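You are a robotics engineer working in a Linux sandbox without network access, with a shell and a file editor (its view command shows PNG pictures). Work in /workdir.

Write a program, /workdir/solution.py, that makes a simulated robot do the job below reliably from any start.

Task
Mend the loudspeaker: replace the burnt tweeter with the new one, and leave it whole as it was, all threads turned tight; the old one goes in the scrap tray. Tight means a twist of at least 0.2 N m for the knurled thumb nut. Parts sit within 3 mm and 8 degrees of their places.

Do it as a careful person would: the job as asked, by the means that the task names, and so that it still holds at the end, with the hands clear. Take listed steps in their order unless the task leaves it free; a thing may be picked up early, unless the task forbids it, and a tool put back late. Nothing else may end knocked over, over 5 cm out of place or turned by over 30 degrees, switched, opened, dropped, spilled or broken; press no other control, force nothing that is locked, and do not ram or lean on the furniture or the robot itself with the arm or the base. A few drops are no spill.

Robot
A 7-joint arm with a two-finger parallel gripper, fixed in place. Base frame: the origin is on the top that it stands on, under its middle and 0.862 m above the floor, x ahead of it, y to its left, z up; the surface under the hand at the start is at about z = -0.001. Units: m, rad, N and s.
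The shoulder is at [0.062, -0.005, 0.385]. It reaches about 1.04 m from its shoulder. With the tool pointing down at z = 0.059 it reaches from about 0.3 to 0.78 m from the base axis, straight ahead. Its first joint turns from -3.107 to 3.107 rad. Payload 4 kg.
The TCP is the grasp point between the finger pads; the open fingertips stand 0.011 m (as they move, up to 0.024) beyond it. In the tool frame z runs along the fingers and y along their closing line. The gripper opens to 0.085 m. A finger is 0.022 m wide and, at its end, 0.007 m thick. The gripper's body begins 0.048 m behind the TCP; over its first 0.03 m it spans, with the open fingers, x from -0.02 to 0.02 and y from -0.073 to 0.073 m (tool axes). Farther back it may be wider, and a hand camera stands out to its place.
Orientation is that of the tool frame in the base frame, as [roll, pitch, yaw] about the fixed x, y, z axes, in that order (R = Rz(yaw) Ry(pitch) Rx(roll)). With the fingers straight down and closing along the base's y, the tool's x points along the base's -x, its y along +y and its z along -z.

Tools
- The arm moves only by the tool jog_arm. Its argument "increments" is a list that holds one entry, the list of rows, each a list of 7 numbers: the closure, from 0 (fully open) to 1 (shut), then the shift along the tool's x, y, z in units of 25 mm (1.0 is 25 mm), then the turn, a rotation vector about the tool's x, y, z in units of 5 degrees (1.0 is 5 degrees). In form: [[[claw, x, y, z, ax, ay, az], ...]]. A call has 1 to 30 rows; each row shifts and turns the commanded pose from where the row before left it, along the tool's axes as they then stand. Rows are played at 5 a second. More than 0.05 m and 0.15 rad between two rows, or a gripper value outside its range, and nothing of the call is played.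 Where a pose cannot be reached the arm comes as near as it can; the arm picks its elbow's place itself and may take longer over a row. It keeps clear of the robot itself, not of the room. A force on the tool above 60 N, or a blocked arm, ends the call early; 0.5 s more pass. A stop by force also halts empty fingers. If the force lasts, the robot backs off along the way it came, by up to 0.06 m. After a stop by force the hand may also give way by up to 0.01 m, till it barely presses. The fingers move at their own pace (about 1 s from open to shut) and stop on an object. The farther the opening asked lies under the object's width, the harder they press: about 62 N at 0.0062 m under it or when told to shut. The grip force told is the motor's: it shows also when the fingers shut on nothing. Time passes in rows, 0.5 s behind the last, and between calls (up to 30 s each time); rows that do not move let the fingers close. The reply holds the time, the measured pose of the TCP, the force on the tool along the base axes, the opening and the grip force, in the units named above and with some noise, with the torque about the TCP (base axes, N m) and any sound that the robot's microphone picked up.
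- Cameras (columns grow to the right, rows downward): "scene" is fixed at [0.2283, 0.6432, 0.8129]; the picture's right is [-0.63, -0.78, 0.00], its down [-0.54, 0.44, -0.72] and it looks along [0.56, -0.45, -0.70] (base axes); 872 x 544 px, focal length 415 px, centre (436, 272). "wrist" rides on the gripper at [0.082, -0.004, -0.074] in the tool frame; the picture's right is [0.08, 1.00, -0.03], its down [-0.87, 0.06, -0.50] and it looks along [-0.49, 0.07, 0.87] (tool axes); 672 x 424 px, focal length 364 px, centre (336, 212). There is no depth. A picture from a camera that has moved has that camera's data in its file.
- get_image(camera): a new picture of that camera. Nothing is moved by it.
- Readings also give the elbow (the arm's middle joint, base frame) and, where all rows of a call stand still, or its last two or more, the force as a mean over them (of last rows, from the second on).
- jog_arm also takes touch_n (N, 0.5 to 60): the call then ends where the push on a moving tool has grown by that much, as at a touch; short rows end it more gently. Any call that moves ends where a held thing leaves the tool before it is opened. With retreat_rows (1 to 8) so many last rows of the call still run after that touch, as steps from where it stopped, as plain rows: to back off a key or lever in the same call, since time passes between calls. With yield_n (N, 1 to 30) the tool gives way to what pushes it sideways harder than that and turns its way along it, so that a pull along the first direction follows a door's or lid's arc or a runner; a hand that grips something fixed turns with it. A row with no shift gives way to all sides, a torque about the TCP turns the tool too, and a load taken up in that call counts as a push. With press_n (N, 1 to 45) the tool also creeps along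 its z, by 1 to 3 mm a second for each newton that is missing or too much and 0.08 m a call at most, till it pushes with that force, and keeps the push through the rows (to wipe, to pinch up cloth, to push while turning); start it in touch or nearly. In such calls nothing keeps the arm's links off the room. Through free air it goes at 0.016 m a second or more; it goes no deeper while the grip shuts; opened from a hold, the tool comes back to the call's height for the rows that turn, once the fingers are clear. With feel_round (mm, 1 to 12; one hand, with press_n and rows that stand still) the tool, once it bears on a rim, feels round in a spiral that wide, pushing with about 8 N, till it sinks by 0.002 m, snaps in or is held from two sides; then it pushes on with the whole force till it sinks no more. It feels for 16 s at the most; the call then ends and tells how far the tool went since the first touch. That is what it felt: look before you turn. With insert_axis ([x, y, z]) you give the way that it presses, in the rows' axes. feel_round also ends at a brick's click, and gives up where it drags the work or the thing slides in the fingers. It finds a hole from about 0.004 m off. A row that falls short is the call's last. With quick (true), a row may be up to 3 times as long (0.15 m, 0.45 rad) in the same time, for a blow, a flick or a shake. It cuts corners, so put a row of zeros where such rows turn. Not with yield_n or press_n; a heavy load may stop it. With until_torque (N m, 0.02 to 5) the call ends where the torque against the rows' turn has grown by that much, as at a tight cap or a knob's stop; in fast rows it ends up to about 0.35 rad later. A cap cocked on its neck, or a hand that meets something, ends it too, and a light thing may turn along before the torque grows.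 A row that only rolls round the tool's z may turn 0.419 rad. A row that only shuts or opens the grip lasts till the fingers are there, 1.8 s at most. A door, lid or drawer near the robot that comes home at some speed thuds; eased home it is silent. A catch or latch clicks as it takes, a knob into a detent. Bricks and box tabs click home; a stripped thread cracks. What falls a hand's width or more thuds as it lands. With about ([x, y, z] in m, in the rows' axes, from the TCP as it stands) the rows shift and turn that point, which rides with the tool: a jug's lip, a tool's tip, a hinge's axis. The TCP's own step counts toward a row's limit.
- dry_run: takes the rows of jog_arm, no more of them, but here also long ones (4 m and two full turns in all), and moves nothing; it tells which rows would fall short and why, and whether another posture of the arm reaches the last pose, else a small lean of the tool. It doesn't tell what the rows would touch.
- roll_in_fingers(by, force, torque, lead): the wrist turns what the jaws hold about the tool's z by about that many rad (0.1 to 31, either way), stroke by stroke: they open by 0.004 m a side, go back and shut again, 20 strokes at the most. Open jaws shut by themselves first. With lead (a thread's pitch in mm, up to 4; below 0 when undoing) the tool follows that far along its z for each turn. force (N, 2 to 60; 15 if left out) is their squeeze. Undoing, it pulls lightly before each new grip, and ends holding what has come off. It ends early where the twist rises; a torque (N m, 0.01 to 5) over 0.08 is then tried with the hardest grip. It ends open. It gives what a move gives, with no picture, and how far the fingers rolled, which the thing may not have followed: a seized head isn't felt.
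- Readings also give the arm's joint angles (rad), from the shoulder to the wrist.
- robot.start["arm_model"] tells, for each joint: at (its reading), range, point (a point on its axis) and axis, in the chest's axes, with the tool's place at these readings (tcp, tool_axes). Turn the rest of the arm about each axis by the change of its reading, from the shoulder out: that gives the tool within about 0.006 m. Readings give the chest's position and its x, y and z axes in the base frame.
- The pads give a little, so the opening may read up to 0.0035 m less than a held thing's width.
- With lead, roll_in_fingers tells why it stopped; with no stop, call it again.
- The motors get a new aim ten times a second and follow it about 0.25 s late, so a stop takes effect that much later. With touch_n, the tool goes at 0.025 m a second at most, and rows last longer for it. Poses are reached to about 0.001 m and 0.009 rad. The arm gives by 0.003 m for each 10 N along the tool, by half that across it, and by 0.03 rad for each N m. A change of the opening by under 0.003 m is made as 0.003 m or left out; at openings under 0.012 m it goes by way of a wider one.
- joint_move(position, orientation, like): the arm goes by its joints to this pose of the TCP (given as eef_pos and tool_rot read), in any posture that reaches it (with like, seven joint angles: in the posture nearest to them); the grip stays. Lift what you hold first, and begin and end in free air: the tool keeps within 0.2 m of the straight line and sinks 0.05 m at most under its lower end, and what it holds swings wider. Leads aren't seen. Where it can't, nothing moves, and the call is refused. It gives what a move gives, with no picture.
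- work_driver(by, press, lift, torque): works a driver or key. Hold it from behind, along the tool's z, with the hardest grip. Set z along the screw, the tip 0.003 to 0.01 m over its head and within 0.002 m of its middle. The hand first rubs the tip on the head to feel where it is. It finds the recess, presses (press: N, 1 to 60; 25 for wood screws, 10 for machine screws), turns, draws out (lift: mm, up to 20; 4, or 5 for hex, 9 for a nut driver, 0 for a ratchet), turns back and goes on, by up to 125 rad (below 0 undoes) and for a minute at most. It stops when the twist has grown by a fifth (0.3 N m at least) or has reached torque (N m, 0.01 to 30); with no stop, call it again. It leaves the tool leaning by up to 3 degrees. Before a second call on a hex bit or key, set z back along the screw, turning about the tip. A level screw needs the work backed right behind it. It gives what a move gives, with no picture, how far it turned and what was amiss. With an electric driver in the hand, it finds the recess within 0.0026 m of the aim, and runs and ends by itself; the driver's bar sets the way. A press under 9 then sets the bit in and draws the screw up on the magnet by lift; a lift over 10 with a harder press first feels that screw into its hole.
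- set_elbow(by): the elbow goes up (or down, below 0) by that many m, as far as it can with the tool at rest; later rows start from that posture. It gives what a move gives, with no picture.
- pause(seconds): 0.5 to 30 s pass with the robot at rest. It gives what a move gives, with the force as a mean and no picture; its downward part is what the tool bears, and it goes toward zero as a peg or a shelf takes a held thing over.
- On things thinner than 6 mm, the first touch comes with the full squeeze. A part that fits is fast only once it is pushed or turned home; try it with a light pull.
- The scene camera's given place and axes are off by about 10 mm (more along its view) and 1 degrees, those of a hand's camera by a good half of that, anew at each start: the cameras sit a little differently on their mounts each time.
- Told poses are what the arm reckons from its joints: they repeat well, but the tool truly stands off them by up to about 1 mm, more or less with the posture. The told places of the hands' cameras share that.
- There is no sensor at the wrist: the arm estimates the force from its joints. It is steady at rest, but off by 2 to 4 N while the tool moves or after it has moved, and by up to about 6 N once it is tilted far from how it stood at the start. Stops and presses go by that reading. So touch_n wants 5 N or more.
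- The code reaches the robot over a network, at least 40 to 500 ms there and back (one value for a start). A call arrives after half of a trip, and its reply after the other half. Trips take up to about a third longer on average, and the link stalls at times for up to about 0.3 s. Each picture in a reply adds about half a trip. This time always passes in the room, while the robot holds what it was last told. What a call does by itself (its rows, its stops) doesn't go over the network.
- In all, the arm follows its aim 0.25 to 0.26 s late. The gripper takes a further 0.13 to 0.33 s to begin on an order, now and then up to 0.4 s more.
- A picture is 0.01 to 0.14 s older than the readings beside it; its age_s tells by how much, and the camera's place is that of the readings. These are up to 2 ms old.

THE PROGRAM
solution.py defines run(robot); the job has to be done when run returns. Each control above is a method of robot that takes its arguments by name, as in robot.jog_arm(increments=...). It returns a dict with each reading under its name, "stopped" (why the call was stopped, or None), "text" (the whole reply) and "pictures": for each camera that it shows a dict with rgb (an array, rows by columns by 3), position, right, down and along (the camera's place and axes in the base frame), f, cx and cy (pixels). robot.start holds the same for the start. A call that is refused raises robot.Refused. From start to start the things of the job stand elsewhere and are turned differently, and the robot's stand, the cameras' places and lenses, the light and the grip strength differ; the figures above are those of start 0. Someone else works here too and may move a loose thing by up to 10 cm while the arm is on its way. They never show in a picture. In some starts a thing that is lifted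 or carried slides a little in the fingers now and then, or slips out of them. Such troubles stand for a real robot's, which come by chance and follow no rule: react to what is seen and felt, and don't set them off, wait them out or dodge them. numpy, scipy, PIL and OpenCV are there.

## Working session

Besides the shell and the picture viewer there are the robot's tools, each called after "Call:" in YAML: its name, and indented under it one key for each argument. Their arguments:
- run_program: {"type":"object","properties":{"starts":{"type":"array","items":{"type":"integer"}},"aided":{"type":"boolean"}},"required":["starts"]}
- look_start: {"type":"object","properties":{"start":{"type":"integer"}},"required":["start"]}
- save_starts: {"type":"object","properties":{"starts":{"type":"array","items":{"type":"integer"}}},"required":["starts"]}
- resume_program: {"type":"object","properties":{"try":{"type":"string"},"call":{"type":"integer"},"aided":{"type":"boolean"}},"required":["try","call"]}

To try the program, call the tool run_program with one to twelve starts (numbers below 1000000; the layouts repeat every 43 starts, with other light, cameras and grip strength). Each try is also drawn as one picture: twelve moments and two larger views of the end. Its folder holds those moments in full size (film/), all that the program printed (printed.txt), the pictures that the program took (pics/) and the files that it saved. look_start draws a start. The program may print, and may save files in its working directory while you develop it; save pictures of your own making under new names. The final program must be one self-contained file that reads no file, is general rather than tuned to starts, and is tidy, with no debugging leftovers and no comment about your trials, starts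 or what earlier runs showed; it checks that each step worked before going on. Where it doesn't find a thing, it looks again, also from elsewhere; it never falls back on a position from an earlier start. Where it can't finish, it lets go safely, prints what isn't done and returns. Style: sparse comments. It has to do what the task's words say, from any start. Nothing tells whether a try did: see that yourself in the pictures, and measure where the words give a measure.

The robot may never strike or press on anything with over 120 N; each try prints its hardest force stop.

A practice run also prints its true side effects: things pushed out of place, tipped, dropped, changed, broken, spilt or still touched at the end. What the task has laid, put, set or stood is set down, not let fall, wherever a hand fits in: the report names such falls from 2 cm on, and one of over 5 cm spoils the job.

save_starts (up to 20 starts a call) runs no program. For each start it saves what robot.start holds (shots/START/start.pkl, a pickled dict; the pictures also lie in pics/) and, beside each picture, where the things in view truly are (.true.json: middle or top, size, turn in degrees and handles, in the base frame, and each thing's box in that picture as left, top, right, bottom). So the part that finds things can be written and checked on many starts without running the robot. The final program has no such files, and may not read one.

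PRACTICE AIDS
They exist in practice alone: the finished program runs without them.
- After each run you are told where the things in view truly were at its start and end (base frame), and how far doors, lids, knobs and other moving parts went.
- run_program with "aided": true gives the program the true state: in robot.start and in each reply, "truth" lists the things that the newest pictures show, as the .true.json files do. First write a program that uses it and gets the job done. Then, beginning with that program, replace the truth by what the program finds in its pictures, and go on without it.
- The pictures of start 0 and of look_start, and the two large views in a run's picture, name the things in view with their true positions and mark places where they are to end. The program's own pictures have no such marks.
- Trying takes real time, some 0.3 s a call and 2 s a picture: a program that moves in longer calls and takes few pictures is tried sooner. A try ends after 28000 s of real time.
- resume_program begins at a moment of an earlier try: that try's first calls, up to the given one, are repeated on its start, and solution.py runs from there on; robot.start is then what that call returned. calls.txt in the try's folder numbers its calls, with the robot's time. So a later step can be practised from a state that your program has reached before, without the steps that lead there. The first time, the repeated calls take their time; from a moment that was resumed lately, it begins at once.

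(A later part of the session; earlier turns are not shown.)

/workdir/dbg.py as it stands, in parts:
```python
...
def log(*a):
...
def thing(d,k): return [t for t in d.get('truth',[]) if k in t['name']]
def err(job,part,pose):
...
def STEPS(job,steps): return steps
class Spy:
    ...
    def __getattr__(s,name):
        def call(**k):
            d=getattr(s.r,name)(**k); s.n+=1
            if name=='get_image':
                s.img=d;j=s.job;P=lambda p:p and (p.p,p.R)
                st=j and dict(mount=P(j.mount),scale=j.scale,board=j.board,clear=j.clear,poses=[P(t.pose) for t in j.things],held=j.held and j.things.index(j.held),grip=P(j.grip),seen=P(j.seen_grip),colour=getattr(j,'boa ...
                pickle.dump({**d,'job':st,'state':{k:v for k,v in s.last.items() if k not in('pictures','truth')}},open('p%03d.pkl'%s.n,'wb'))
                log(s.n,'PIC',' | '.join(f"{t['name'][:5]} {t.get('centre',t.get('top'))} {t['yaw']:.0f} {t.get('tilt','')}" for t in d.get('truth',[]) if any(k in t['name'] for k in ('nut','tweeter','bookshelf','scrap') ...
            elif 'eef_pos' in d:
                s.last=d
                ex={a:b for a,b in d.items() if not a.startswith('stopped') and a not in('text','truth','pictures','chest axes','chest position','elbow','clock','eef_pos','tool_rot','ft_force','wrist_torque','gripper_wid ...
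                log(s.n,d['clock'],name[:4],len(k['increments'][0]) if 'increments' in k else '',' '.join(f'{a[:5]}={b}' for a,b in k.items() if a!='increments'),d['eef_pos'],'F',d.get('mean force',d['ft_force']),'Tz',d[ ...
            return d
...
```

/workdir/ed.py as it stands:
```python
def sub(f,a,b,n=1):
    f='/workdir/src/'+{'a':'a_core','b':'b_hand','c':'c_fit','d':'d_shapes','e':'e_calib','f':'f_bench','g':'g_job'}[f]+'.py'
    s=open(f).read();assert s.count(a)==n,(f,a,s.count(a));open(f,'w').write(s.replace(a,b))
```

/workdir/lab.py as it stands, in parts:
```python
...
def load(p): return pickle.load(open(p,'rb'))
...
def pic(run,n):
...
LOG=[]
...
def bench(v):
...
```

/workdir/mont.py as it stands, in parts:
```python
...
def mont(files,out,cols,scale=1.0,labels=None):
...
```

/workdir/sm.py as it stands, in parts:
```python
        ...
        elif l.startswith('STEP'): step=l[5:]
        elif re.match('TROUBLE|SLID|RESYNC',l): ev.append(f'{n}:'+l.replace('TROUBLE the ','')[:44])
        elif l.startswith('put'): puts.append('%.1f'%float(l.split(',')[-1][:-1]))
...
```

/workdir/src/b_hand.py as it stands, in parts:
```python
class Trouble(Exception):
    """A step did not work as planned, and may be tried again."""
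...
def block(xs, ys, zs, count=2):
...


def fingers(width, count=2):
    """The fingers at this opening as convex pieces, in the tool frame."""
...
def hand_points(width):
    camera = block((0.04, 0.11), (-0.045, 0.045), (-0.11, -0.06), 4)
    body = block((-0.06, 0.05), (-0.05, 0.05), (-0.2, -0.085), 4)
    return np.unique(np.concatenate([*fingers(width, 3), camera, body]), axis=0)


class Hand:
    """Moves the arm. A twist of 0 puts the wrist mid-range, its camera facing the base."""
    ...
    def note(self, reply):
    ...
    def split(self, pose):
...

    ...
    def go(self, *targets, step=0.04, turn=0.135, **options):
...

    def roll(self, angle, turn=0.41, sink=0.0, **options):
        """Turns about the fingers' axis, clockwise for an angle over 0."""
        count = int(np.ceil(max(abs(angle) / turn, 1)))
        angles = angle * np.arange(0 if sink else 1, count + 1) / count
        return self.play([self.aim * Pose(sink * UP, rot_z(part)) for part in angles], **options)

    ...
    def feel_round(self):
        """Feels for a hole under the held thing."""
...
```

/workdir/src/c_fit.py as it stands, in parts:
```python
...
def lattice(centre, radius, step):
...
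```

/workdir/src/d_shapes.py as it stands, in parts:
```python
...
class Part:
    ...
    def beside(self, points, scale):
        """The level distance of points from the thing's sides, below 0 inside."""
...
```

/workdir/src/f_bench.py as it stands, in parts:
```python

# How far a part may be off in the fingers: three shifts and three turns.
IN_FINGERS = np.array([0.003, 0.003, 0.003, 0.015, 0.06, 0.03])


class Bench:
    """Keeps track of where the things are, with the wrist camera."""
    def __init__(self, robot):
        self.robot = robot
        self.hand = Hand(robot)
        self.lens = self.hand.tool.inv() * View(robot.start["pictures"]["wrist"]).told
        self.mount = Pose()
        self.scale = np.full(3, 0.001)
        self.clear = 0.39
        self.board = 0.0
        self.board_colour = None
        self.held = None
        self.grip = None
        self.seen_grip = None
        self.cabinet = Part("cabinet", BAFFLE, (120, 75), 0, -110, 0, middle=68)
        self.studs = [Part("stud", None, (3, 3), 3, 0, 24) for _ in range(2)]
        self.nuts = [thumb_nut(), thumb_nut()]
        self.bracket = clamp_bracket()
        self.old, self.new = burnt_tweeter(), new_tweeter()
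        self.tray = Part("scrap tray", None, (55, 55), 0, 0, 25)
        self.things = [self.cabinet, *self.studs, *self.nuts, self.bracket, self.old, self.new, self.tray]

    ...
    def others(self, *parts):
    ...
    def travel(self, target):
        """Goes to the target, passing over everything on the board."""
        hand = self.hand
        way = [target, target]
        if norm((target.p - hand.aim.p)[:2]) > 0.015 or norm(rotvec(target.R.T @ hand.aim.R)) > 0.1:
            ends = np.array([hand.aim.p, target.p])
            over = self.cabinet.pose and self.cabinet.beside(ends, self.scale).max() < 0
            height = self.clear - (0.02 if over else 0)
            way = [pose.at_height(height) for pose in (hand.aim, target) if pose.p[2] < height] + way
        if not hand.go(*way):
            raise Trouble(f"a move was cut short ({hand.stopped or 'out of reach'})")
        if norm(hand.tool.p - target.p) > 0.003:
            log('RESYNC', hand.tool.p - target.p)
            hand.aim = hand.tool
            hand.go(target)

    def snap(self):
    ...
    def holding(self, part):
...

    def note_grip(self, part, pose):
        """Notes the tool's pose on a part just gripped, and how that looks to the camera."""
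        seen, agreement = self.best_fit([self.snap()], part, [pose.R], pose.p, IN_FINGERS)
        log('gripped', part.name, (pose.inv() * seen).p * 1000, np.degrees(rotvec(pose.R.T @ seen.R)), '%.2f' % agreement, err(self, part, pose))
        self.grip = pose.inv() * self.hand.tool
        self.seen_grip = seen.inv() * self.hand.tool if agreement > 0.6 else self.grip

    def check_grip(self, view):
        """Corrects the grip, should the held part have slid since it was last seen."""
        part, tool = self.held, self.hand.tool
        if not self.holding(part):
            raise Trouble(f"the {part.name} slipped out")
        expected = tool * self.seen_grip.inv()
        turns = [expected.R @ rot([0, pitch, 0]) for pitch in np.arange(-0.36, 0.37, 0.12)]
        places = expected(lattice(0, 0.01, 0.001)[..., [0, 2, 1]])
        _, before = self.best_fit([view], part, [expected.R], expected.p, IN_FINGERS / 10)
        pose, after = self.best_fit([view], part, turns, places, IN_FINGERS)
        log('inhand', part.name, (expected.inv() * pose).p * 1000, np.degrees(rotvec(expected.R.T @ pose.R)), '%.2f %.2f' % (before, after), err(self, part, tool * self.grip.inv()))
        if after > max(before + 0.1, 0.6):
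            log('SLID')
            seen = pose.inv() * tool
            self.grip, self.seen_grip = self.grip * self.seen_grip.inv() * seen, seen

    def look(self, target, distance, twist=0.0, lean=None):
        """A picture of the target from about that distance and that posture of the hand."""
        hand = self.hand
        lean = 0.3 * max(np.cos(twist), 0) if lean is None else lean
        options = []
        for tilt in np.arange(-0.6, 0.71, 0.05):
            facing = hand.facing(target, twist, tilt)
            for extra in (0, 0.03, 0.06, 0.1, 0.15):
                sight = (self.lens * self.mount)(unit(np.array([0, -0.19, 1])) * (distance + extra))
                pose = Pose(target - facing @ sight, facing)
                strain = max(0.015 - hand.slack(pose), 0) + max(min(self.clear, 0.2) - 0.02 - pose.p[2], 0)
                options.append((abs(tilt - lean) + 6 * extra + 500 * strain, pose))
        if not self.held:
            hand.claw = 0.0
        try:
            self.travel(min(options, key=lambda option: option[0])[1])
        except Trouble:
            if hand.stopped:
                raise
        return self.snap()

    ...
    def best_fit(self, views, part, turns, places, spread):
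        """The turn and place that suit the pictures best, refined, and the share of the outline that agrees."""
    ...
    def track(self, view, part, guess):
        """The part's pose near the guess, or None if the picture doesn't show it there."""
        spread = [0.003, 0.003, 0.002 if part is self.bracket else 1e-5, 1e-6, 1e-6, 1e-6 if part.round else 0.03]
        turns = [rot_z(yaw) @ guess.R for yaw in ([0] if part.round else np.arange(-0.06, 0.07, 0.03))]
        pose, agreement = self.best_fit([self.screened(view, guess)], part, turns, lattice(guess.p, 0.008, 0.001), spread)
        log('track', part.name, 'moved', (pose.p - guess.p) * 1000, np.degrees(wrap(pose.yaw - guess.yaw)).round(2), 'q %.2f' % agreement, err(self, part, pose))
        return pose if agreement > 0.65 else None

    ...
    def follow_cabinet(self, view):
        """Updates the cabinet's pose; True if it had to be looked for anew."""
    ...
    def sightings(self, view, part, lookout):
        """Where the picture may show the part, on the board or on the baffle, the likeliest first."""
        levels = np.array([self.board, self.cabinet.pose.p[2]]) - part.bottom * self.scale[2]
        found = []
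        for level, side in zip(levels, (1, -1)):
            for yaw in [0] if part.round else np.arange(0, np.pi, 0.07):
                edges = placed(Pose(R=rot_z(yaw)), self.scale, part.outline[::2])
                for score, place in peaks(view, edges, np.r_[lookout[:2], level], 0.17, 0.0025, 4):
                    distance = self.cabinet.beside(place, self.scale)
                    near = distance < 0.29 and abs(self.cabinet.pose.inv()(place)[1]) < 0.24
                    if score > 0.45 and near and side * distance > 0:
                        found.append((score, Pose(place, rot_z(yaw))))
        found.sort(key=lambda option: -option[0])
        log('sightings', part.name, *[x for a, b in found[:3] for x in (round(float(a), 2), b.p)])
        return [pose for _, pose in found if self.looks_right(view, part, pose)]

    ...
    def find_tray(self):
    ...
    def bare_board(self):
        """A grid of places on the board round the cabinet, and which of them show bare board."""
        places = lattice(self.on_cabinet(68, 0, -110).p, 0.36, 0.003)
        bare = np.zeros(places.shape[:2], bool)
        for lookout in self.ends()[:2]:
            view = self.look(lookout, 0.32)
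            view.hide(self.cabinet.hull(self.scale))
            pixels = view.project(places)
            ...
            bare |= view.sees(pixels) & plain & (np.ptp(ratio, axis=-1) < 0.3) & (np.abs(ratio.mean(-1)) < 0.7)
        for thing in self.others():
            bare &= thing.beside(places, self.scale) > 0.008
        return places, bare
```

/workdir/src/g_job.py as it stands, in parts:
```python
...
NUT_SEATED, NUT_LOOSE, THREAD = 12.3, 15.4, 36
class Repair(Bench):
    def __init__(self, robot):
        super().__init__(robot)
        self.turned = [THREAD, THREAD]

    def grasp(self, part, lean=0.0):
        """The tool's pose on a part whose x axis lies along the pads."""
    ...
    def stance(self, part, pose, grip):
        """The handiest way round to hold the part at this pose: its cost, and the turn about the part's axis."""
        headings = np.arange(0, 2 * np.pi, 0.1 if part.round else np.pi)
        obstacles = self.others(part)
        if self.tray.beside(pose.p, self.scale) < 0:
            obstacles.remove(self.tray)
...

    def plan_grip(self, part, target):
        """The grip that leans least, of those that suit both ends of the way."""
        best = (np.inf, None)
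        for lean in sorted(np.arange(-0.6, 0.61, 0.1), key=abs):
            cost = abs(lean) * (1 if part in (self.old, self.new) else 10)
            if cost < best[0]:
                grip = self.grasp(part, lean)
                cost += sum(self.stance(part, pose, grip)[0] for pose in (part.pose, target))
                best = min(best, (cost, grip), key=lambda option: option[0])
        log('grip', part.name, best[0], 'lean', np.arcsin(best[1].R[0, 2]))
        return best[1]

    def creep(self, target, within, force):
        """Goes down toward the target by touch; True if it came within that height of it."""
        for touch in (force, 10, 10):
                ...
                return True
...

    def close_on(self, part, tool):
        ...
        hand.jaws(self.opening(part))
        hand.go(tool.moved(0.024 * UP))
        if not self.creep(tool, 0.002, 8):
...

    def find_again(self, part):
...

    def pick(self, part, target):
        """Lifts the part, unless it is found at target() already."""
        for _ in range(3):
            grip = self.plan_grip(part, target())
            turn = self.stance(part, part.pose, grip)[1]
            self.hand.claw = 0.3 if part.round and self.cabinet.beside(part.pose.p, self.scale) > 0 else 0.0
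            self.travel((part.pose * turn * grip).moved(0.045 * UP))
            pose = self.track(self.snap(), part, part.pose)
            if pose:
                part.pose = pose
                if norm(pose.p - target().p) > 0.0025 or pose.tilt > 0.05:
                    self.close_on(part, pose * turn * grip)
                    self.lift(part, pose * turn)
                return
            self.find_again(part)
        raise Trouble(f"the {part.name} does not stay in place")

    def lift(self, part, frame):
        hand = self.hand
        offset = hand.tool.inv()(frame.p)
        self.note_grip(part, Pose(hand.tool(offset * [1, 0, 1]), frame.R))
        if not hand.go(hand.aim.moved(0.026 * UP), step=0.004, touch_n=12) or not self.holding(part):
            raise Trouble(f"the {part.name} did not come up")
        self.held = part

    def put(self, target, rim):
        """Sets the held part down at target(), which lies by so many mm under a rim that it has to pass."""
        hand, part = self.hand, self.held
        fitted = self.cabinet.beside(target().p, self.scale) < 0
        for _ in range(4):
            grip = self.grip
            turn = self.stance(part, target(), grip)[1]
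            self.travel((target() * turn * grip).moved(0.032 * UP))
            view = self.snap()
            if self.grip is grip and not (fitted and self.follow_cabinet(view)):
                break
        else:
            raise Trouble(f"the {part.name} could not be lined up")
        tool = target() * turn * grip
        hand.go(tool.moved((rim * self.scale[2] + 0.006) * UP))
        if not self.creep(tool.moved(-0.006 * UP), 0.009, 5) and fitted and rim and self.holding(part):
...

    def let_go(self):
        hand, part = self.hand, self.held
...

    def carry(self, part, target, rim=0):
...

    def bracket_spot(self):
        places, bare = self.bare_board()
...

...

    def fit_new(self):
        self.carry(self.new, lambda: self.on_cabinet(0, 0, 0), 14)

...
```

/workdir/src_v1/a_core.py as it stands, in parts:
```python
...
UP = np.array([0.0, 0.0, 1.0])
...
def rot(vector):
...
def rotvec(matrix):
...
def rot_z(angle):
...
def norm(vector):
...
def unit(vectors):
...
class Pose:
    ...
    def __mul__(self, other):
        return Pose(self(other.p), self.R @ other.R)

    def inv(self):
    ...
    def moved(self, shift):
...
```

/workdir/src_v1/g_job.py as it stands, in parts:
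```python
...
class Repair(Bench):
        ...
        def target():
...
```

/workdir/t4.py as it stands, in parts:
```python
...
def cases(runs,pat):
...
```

View /workdir/v.png

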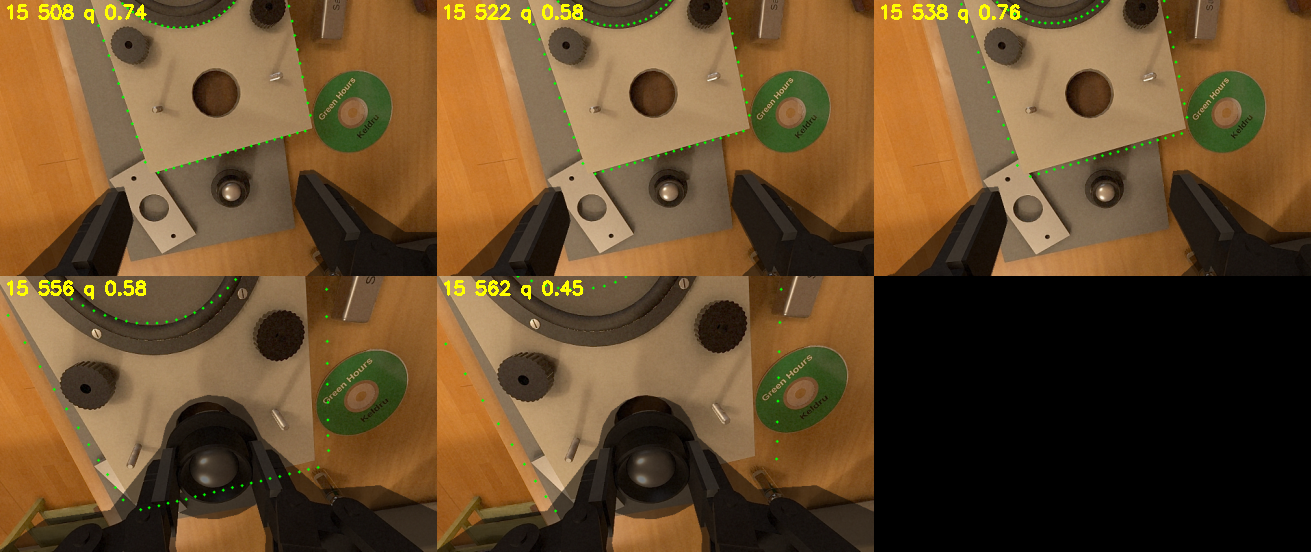

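```bash
cd /workdir && python3 - <<'E'
from ed import sub
import re
def cut(f,a,b,new):
    p='src/'+f;s=open(p).read();i=s.index(a);j=s.index(b,i);open(p,'w').write(s[:i]+new+s[j:])
sub('a','''        return Pose(self(other.p), self.R @ other.R)
''','''        R = self.R @ other.R
        # One Newton step keeps the rotation orthonormal through long chains.
        return Pose(self(other.p), 1.5 * R - 0.5 * R @ R.T @ R)
''')
sub('f','''
# How far a part may be off in the fingers: three shifts and three turns.
IN_FINGERS = np.array([0.003, 0.003, 0.003, 0.015, 0.06, 0.03])

''','')
sub('f','''        self.seen_grip = None
''','')
cut('f_bench.py','    def note_grip(','    def look(','''    def check_grip(self, view):
        """Corrects the grip, should the held part have slid in the fingers."""
        part, tool = self.held, self.hand.tool
        if not self.holding(part):
            raise Trouble(f"the {part.name} slipped out")
        expected = tool * self.grip.inv()
        turns = [expected.R @ rot([0, pitch, 0]) for pitch in np.arange(-0.48, 0.49, 0.08)]
        places = expected(lattice(0, 0.012, 0.001)[..., [0, 2, 1]])
        spread = np.array([0.003, 0.003, 0.003, 0.015, 0.06, 0.03])
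        _, before = self.best_fit([view], part, [expected.R], expected.p, spread / 10)
        pose, after = self.best_fit([view], part, turns, places, spread)
        log('inhand', part.name, (expected.inv() * pose).p * 1000, np.degrees(rotvec(expected.R.T @ pose.R)), '%.2f %.2f' % (before, after), err(self, part, expected))
        if after < max(before + 0.1, 0.6):
            return
        # One picture tells distance and tilt poorly, so a slide is taken to be straight down where that fits.
        top = part.top * self.scale[2] * UP
        ways = np.c_[UP, unit(pose(top) - view.camera.p)]
        rise, depth = np.linalg.lstsq(ways, pose(top) - expected(top), rcond=None)[0]
        if abs(depth) > 0.007 or norm(rotvec(pose.R.T @ expected.R)) > (0.2 if part.round else 0.05):
            log('SLID full', rise, depth)
            self.grip = pose.inv() * tool
        elif abs(rise) > 0.002:
            log('SLID', rise, depth)
            self.grip = expected.moved(rise * UP).inv() * tool

''')
sub('f','''        if norm(hand.tool.p - target.p) > 0.003:
            log('RESYNC', hand.tool.p - target.p)
            hand.aim = hand.tool
            hand.go(target)
''','')
sub('b','''    def roll(self''','''    def ease(self, target):
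        """Goes there slowly, and notes it if the controller's aim has drifted from ours."""
        if self.go(target, step=0.004, touch_n=12) and norm(self.tool.p - target.p) > 0.001:
            log('RESYNC', ((self.tool.p - target.p) * 1000).round(1))
            self.aim = Pose(self.tool.p, self.aim.R)
            self.go(target)

    def roll(self''')
sub('g','hand.go(tool.moved(0.024 * UP))','hand.ease(tool.moved(0.024 * UP))')
sub('f','return pose if agreement > 0.65 else None','return pose if agreement > (0.55 if part in (self.old, self.new) else 0.65) else None')
sub('f','else np.arange(0, np.pi, 0.07):','else part.pose.yaw + np.arange(-np.pi / 2, np.pi / 2, 0.07):')
sub('f','''        """A grid of places on the board round the cabinet, and which of them show bare board."""''','''        """A grid of places round the cabinet, rated 1 for bare board, 0 if unknown, and far lower if taken."""''')
sub('f','''        for thing in self.others():
            bare &= thing.beside(places, self.scale) > 0.008
        return places, bare''','''        taken = np.any([thing.beside(places, self.scale) < 0.004 for thing in self.others(self.bracket)], 0)
        return places, np.float32(bare - 50 * taken)''')
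sub('b','''    body = block((-0.06, 0.05), (-0.05, 0.05), (-0.2, -0.085), 4)
''','''    body = block((-0.055, 0.05), (-0.05, 0.05), (-0.2, -0.078), 6)
''')
sub('g','''        headings = np.arange(0, 2 * np.pi, 0.1 if part.round else np.pi)
''','''        headings = np.arange(0, 2 * np.pi, 0.1) if part.round else [0]
''')
cut('g_job.py','    def plan_grip(','    def creep(','''    def plan_grip(self, part, target):
        """The grip that leans least, of those that suit both ends of the way: its cost, and the grip."""
        best = (np.inf, None)
        for lean in sorted(np.arange(-0.6, 0.61, 0.05), key=abs):
            for heading in [0] if part.round else [0, np.pi]:
                cost = abs(lean) * (1 if part in (self.old, self.new) else 10)
                if cost < best[0]:
                    grip = Pose(R=rot_z(heading)) * self.grasp(part, lean)
                    cost += sum(self.stance(part, pose, grip)[0] for pose in (part.pose, target))
                    best = min(best, (cost, grip), key=lambda option: option[0])
        log('grip', part.name, best[0], 'lean', np.arcsin(best[1].R[0, 2]))
        return best

''')
cut('g_job.py','    def pick(','    def let_go(','''    def pick(self, part, target):
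        """Lifts the part, unless it is found at target() already."""
        confirmed = None
        for _ in range(4):
            grip = self.plan_grip(part, target())[1]
            turn = self.stance(part, part.pose, grip)[1]
            self.hand.claw = 0.3 if part.round and self.cabinet.beside(part.pose.p, self.scale) > 0 else 0.0
            self.travel((part.pose * turn * grip).moved(0.045 * UP))
            pose = self.track(self.snap(), part, part.pose) or confirmed
            if pose:
                part.pose = pose
                if norm(pose.p - target().p) > 0.0025 or pose.tilt > 0.05:
                    self.close_on(part, pose * turn * grip)
                    self.lift(part, pose * turn)
                return
            place = part.pose.p
            self.find_again(part)
            confirmed = part.pose if norm(part.pose.p - place) < 0.003 else None
        raise Trouble(f"the {part.name} does not stay in place")

    def lift(self, part, frame):
        hand = self.hand
        offset = hand.tool.inv()(frame.p)
        self.grip = Pose(hand.tool(offset * [1, 0, 1]), frame.R).inv() * hand.tool
        if not hand.go(hand.aim.moved(0.026 * UP), step=0.004, touch_n=12) or not self.holding(part):
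            raise Trouble(f"the {part.name} did not come up")
        self.held = part

    def put(self, target, rim):
        """Sets the held part down at target(), which lies by so many mm under a rim that it has to pass."""
        hand, part = self.hand, self.held
        fitted = self.cabinet.beside(target().p, self.scale) < 0
        for _ in range(4):
            grip = self.grip
            turn = self.stance(part, target(), grip)[1]
            self.travel((target() * turn * grip).moved(max(0.032, 0.018 + rim / 1000) * UP))
            view = self.snap()
            if self.grip is grip and not (fitted and self.follow_cabinet(view)):
                break
        else:
            raise Trouble(f"the {part.name} could not be lined up")
        tool = target() * turn * grip
        leeway = max(0.003, rim / 3000) if fitted and rim else max(0.005, rim / 1500)
        hand.ease(tool.moved((rim * self.scale[2] + 0.006) * UP))
        if not self.creep(tool.moved(-0.007 * UP), 0.007 + leeway, 5) and fitted and rim and self.holding(part):
            hand.feel_round()
        log('put', part.name, (hand.tool.p - tool.p) * 1000)
        if hand.tool.p[2] - tool.p[2] > leeway or not self.holding(part):
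            raise Trouble(f"the {part.name} did not go down into place")
        part.pose = Pose([*(hand.tool * grip.inv()).p[:2], target().p[2]], target().R)

''')
cut('g_job.py','    def bracket_spot(','    def fit_new(','''    def bracket_spots(self):
        """Places on the board for the bracket, the best first."""
        places, rating = self.bare_board()
        grip = self.plan_grip(self.bracket, self.bracket.pose)[1]
        options = []
        for yaw in self.cabinet.pose.yaw + np.arange(0, 2 * np.pi, np.pi / 12):
            reach = np.abs(lattice(0, 0.09, 0.003) @ rot_z(yaw))[..., :2] - self.bracket.half * self.scale[0]
            footprint = (reach.max(-1) < 0.006).astype(np.float32)
            cover = cv2.filter2D(rating, -1, footprint / footprint.sum(), borderType=cv2.BORDER_CONSTANT)
            for row, column in 3 * np.argwhere(cover[::3, ::3] > 0.62):
                cost = 20 * (1 - cover[row, column]) + norm(places[row, column] - self.cabinet.pose.p)
                options.append((cost, Pose(places[row, column], rot_z(yaw))))
        options.sort(key=lambda option: option[0])
        while options:
            best = (np.inf, None)
            for cost, pose in options:
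                if cost < best[0]:
                    total = cost + 3 * self.stance(self.bracket, pose, grip)[0]
                    best = min(best, (total, pose), key=lambda option: option[0])
            show_bare(self, places, rating > 0, best)
            yield best[1]
            options = [(cost, pose) for cost, pose in options if norm(pose.p - best[1].p) > 0.02]

    def take_bracket_off(self):
        if not self.held:
            self.spots = self.bracket_spots()
        spot = next(self.spots, None)
        if not spot:
            raise Trouble("there is no room to lay the bracket down")
        self.carry(self.bracket, lambda: spot)

    def tray_spot(self):
        """The middle of the tray, or a place nearer its sides if the hand gets there more easily."""
        room = np.maximum(self.tray.half - 38, 0)
        best = (np.inf, None)
        for x, y, _ in sorted(lattice(0, 1, 1).reshape(-1, 3), key=norm):
            if best[0] > 1:
                spot = self.tray.pose * Pose(self.scale * [x * room[0], y * room[1], 4 - self.old.bottom])
                best = min(best, (self.plan_grip(self.old, spot)[0], spot), key=lambda option: option[0])
        return best[1]

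    def scrap_old(self):
        self.find_tray()
        spot = self.tray_spot()
        self.carry(self.old, lambda: spot, 20)
        self.find_tray()
        if self.tray.beside(self.old.pose.p, self.scale) > -0.02:
            raise Trouble("the burnt tweeter is not in the tray")

''')
sub('g','''        self.turned = [THREAD, THREAD]
''','''        self.turned = [THREAD, THREAD]
        self.spots = None
''')
E
sed -i 's/seen=P(j.seen_grip),//' dbg.py
cat >> lab.py <<'E'
def show_bare(*a): pass
def full(run,n):
    v=pic(run,n);b=bench(v);b.hand=Hand(type('R',(),{'start':load(f'runs/{run}/start.pkl')}));b.hand.note(v.d['state']);b.hand.aim=b.hand.tool;return v,b
E
python3 - <<'E'
from t4 import *
import time
v,b=full('019_start20',172);t=time.time();s=b.tray_spot();print([(round(l[2],2),round(l[4],2)) for l in LOG],s.p-b.tray.pose.p,time.time()-t)
exec(open('dbg.py').read().split('def show_bare')[1].split('def STEPS')[0].join(['def show_bare','']))
ims=[];lab=[]
for d in sorted(glob.glob('runs/019*')):
    r=d[5:];n=cases([r],'spot')[0][1];v,b=full(r,n);V=[pic(r,n-2),v];b.look=lambda *a:V.pop(0);t=time.time()
    s=next(b.bracket_spots());ims.append(cv2.imread('bare.png'));lab.append('%s %.1f %.0fs'%(r[9:],LOG[-1][1],time.time()-t))
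mont(ims,'v.png',6,.9,lab)
E
```

```text
[(np.float64(3.31), np.float64(0.4)), (np.float64(3.25), np.float64(0.4)), (np.float64(4.14), np.float64(0.35)), (np.float64(1.9), np.float64(0.4)), (np.float64(3.35), np.float64(0.4)), (np.float64(3.47), np.float64(0.35)), (np.float64(1.9), np.float64(0.4)), (np.float64(4.14), np.float64(0.35)), (np.float64(1.92), np.float64(0.4))] [ 0.0098 -0.0122  0.0189] 13.542640209197998[ WARN:0@14.887] global loadsave.cpp:275 findDecoder imread_('bare.png'): can't open/read file: check file path/integrity
Traceback (most recent call last):
  File "<stdin>", line 8, in <module>
TypeError: must be real number, not str
```

View /workdir/v.png

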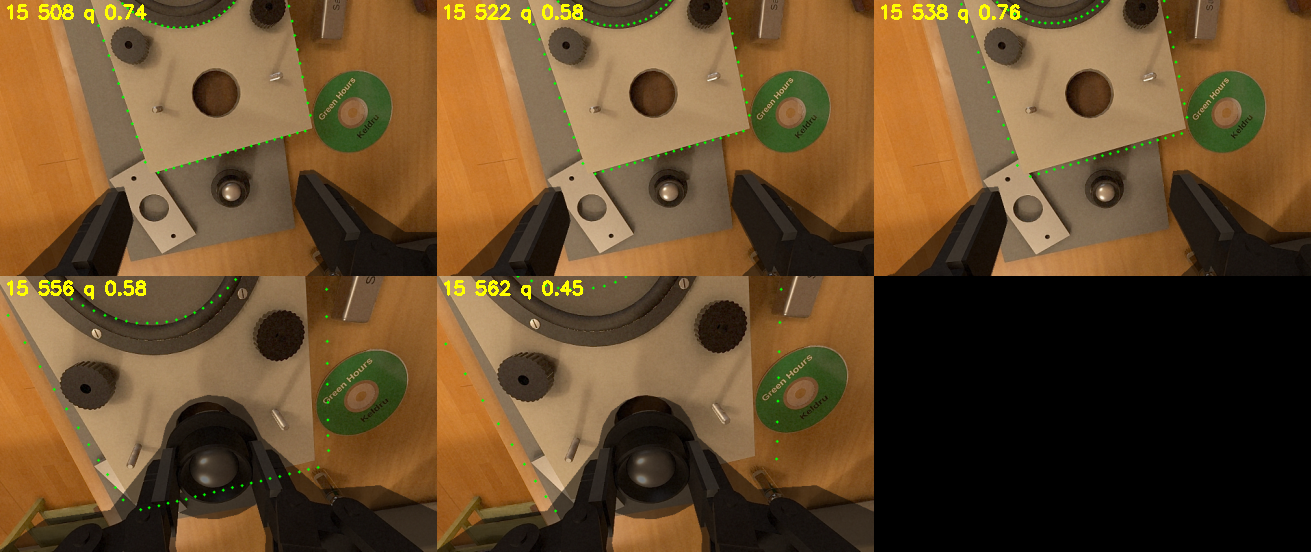

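```bash
cd /workdir && sed -i '/^def show_bare(\*a)/c\exec("def show_bare"+open("/workdir/dbg.py").read().split("def show_bare")[1].split("def STEPS")[0])' lab.py && python3 - <<'E'
from t4 import *
import time
ims=[];lab=[]
for d in sorted(glob.glob('runs/019*')):
    r=d[5:];n=cases([r],'spot')[0][1];v,b=full(r,n);V=[pic(r,n-2),v];b.look=lambda *a:V.pop(0);t=time.time()
    s=next(b.bracket_spots());ims.append(cv2.imread('bare.png'));lab.append('%s %.1f %.0fs'%(r[9:],LOG[-1][1],time.time()-t))
mont(ims,'v.png',6,.9,lab);print('ok')
E
```

```text
ok
```

View /workdir/v.png

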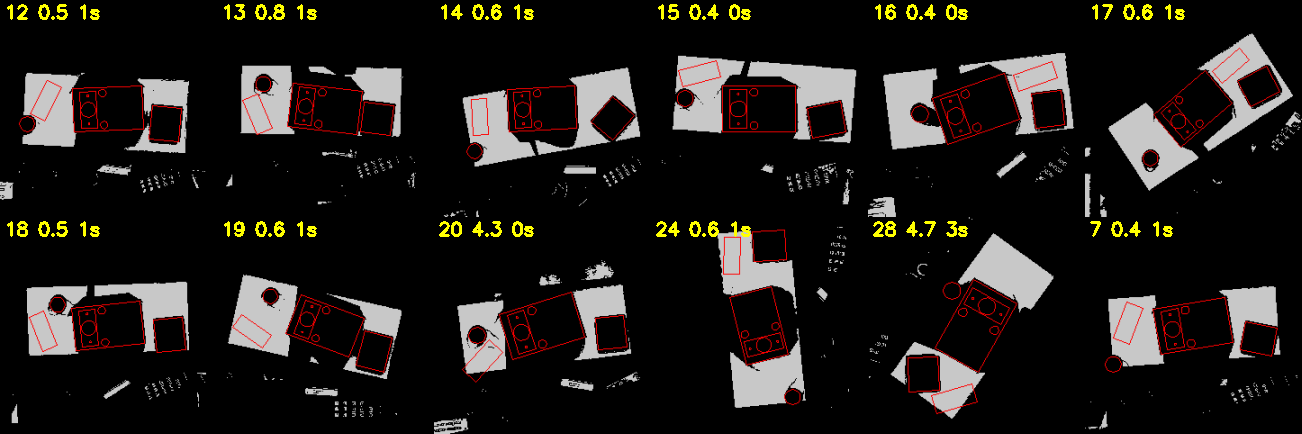

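```bash
cd /workdir && cat src/*.py dbg.py > solution.py && python3 -c "import solution" && sed -i "s/elif re.match('TROUBLE|SLID|RESYNC',l)/elif re.match('TROUBLE|SLID',l)/" sm.py
```

```text
(no output)
```

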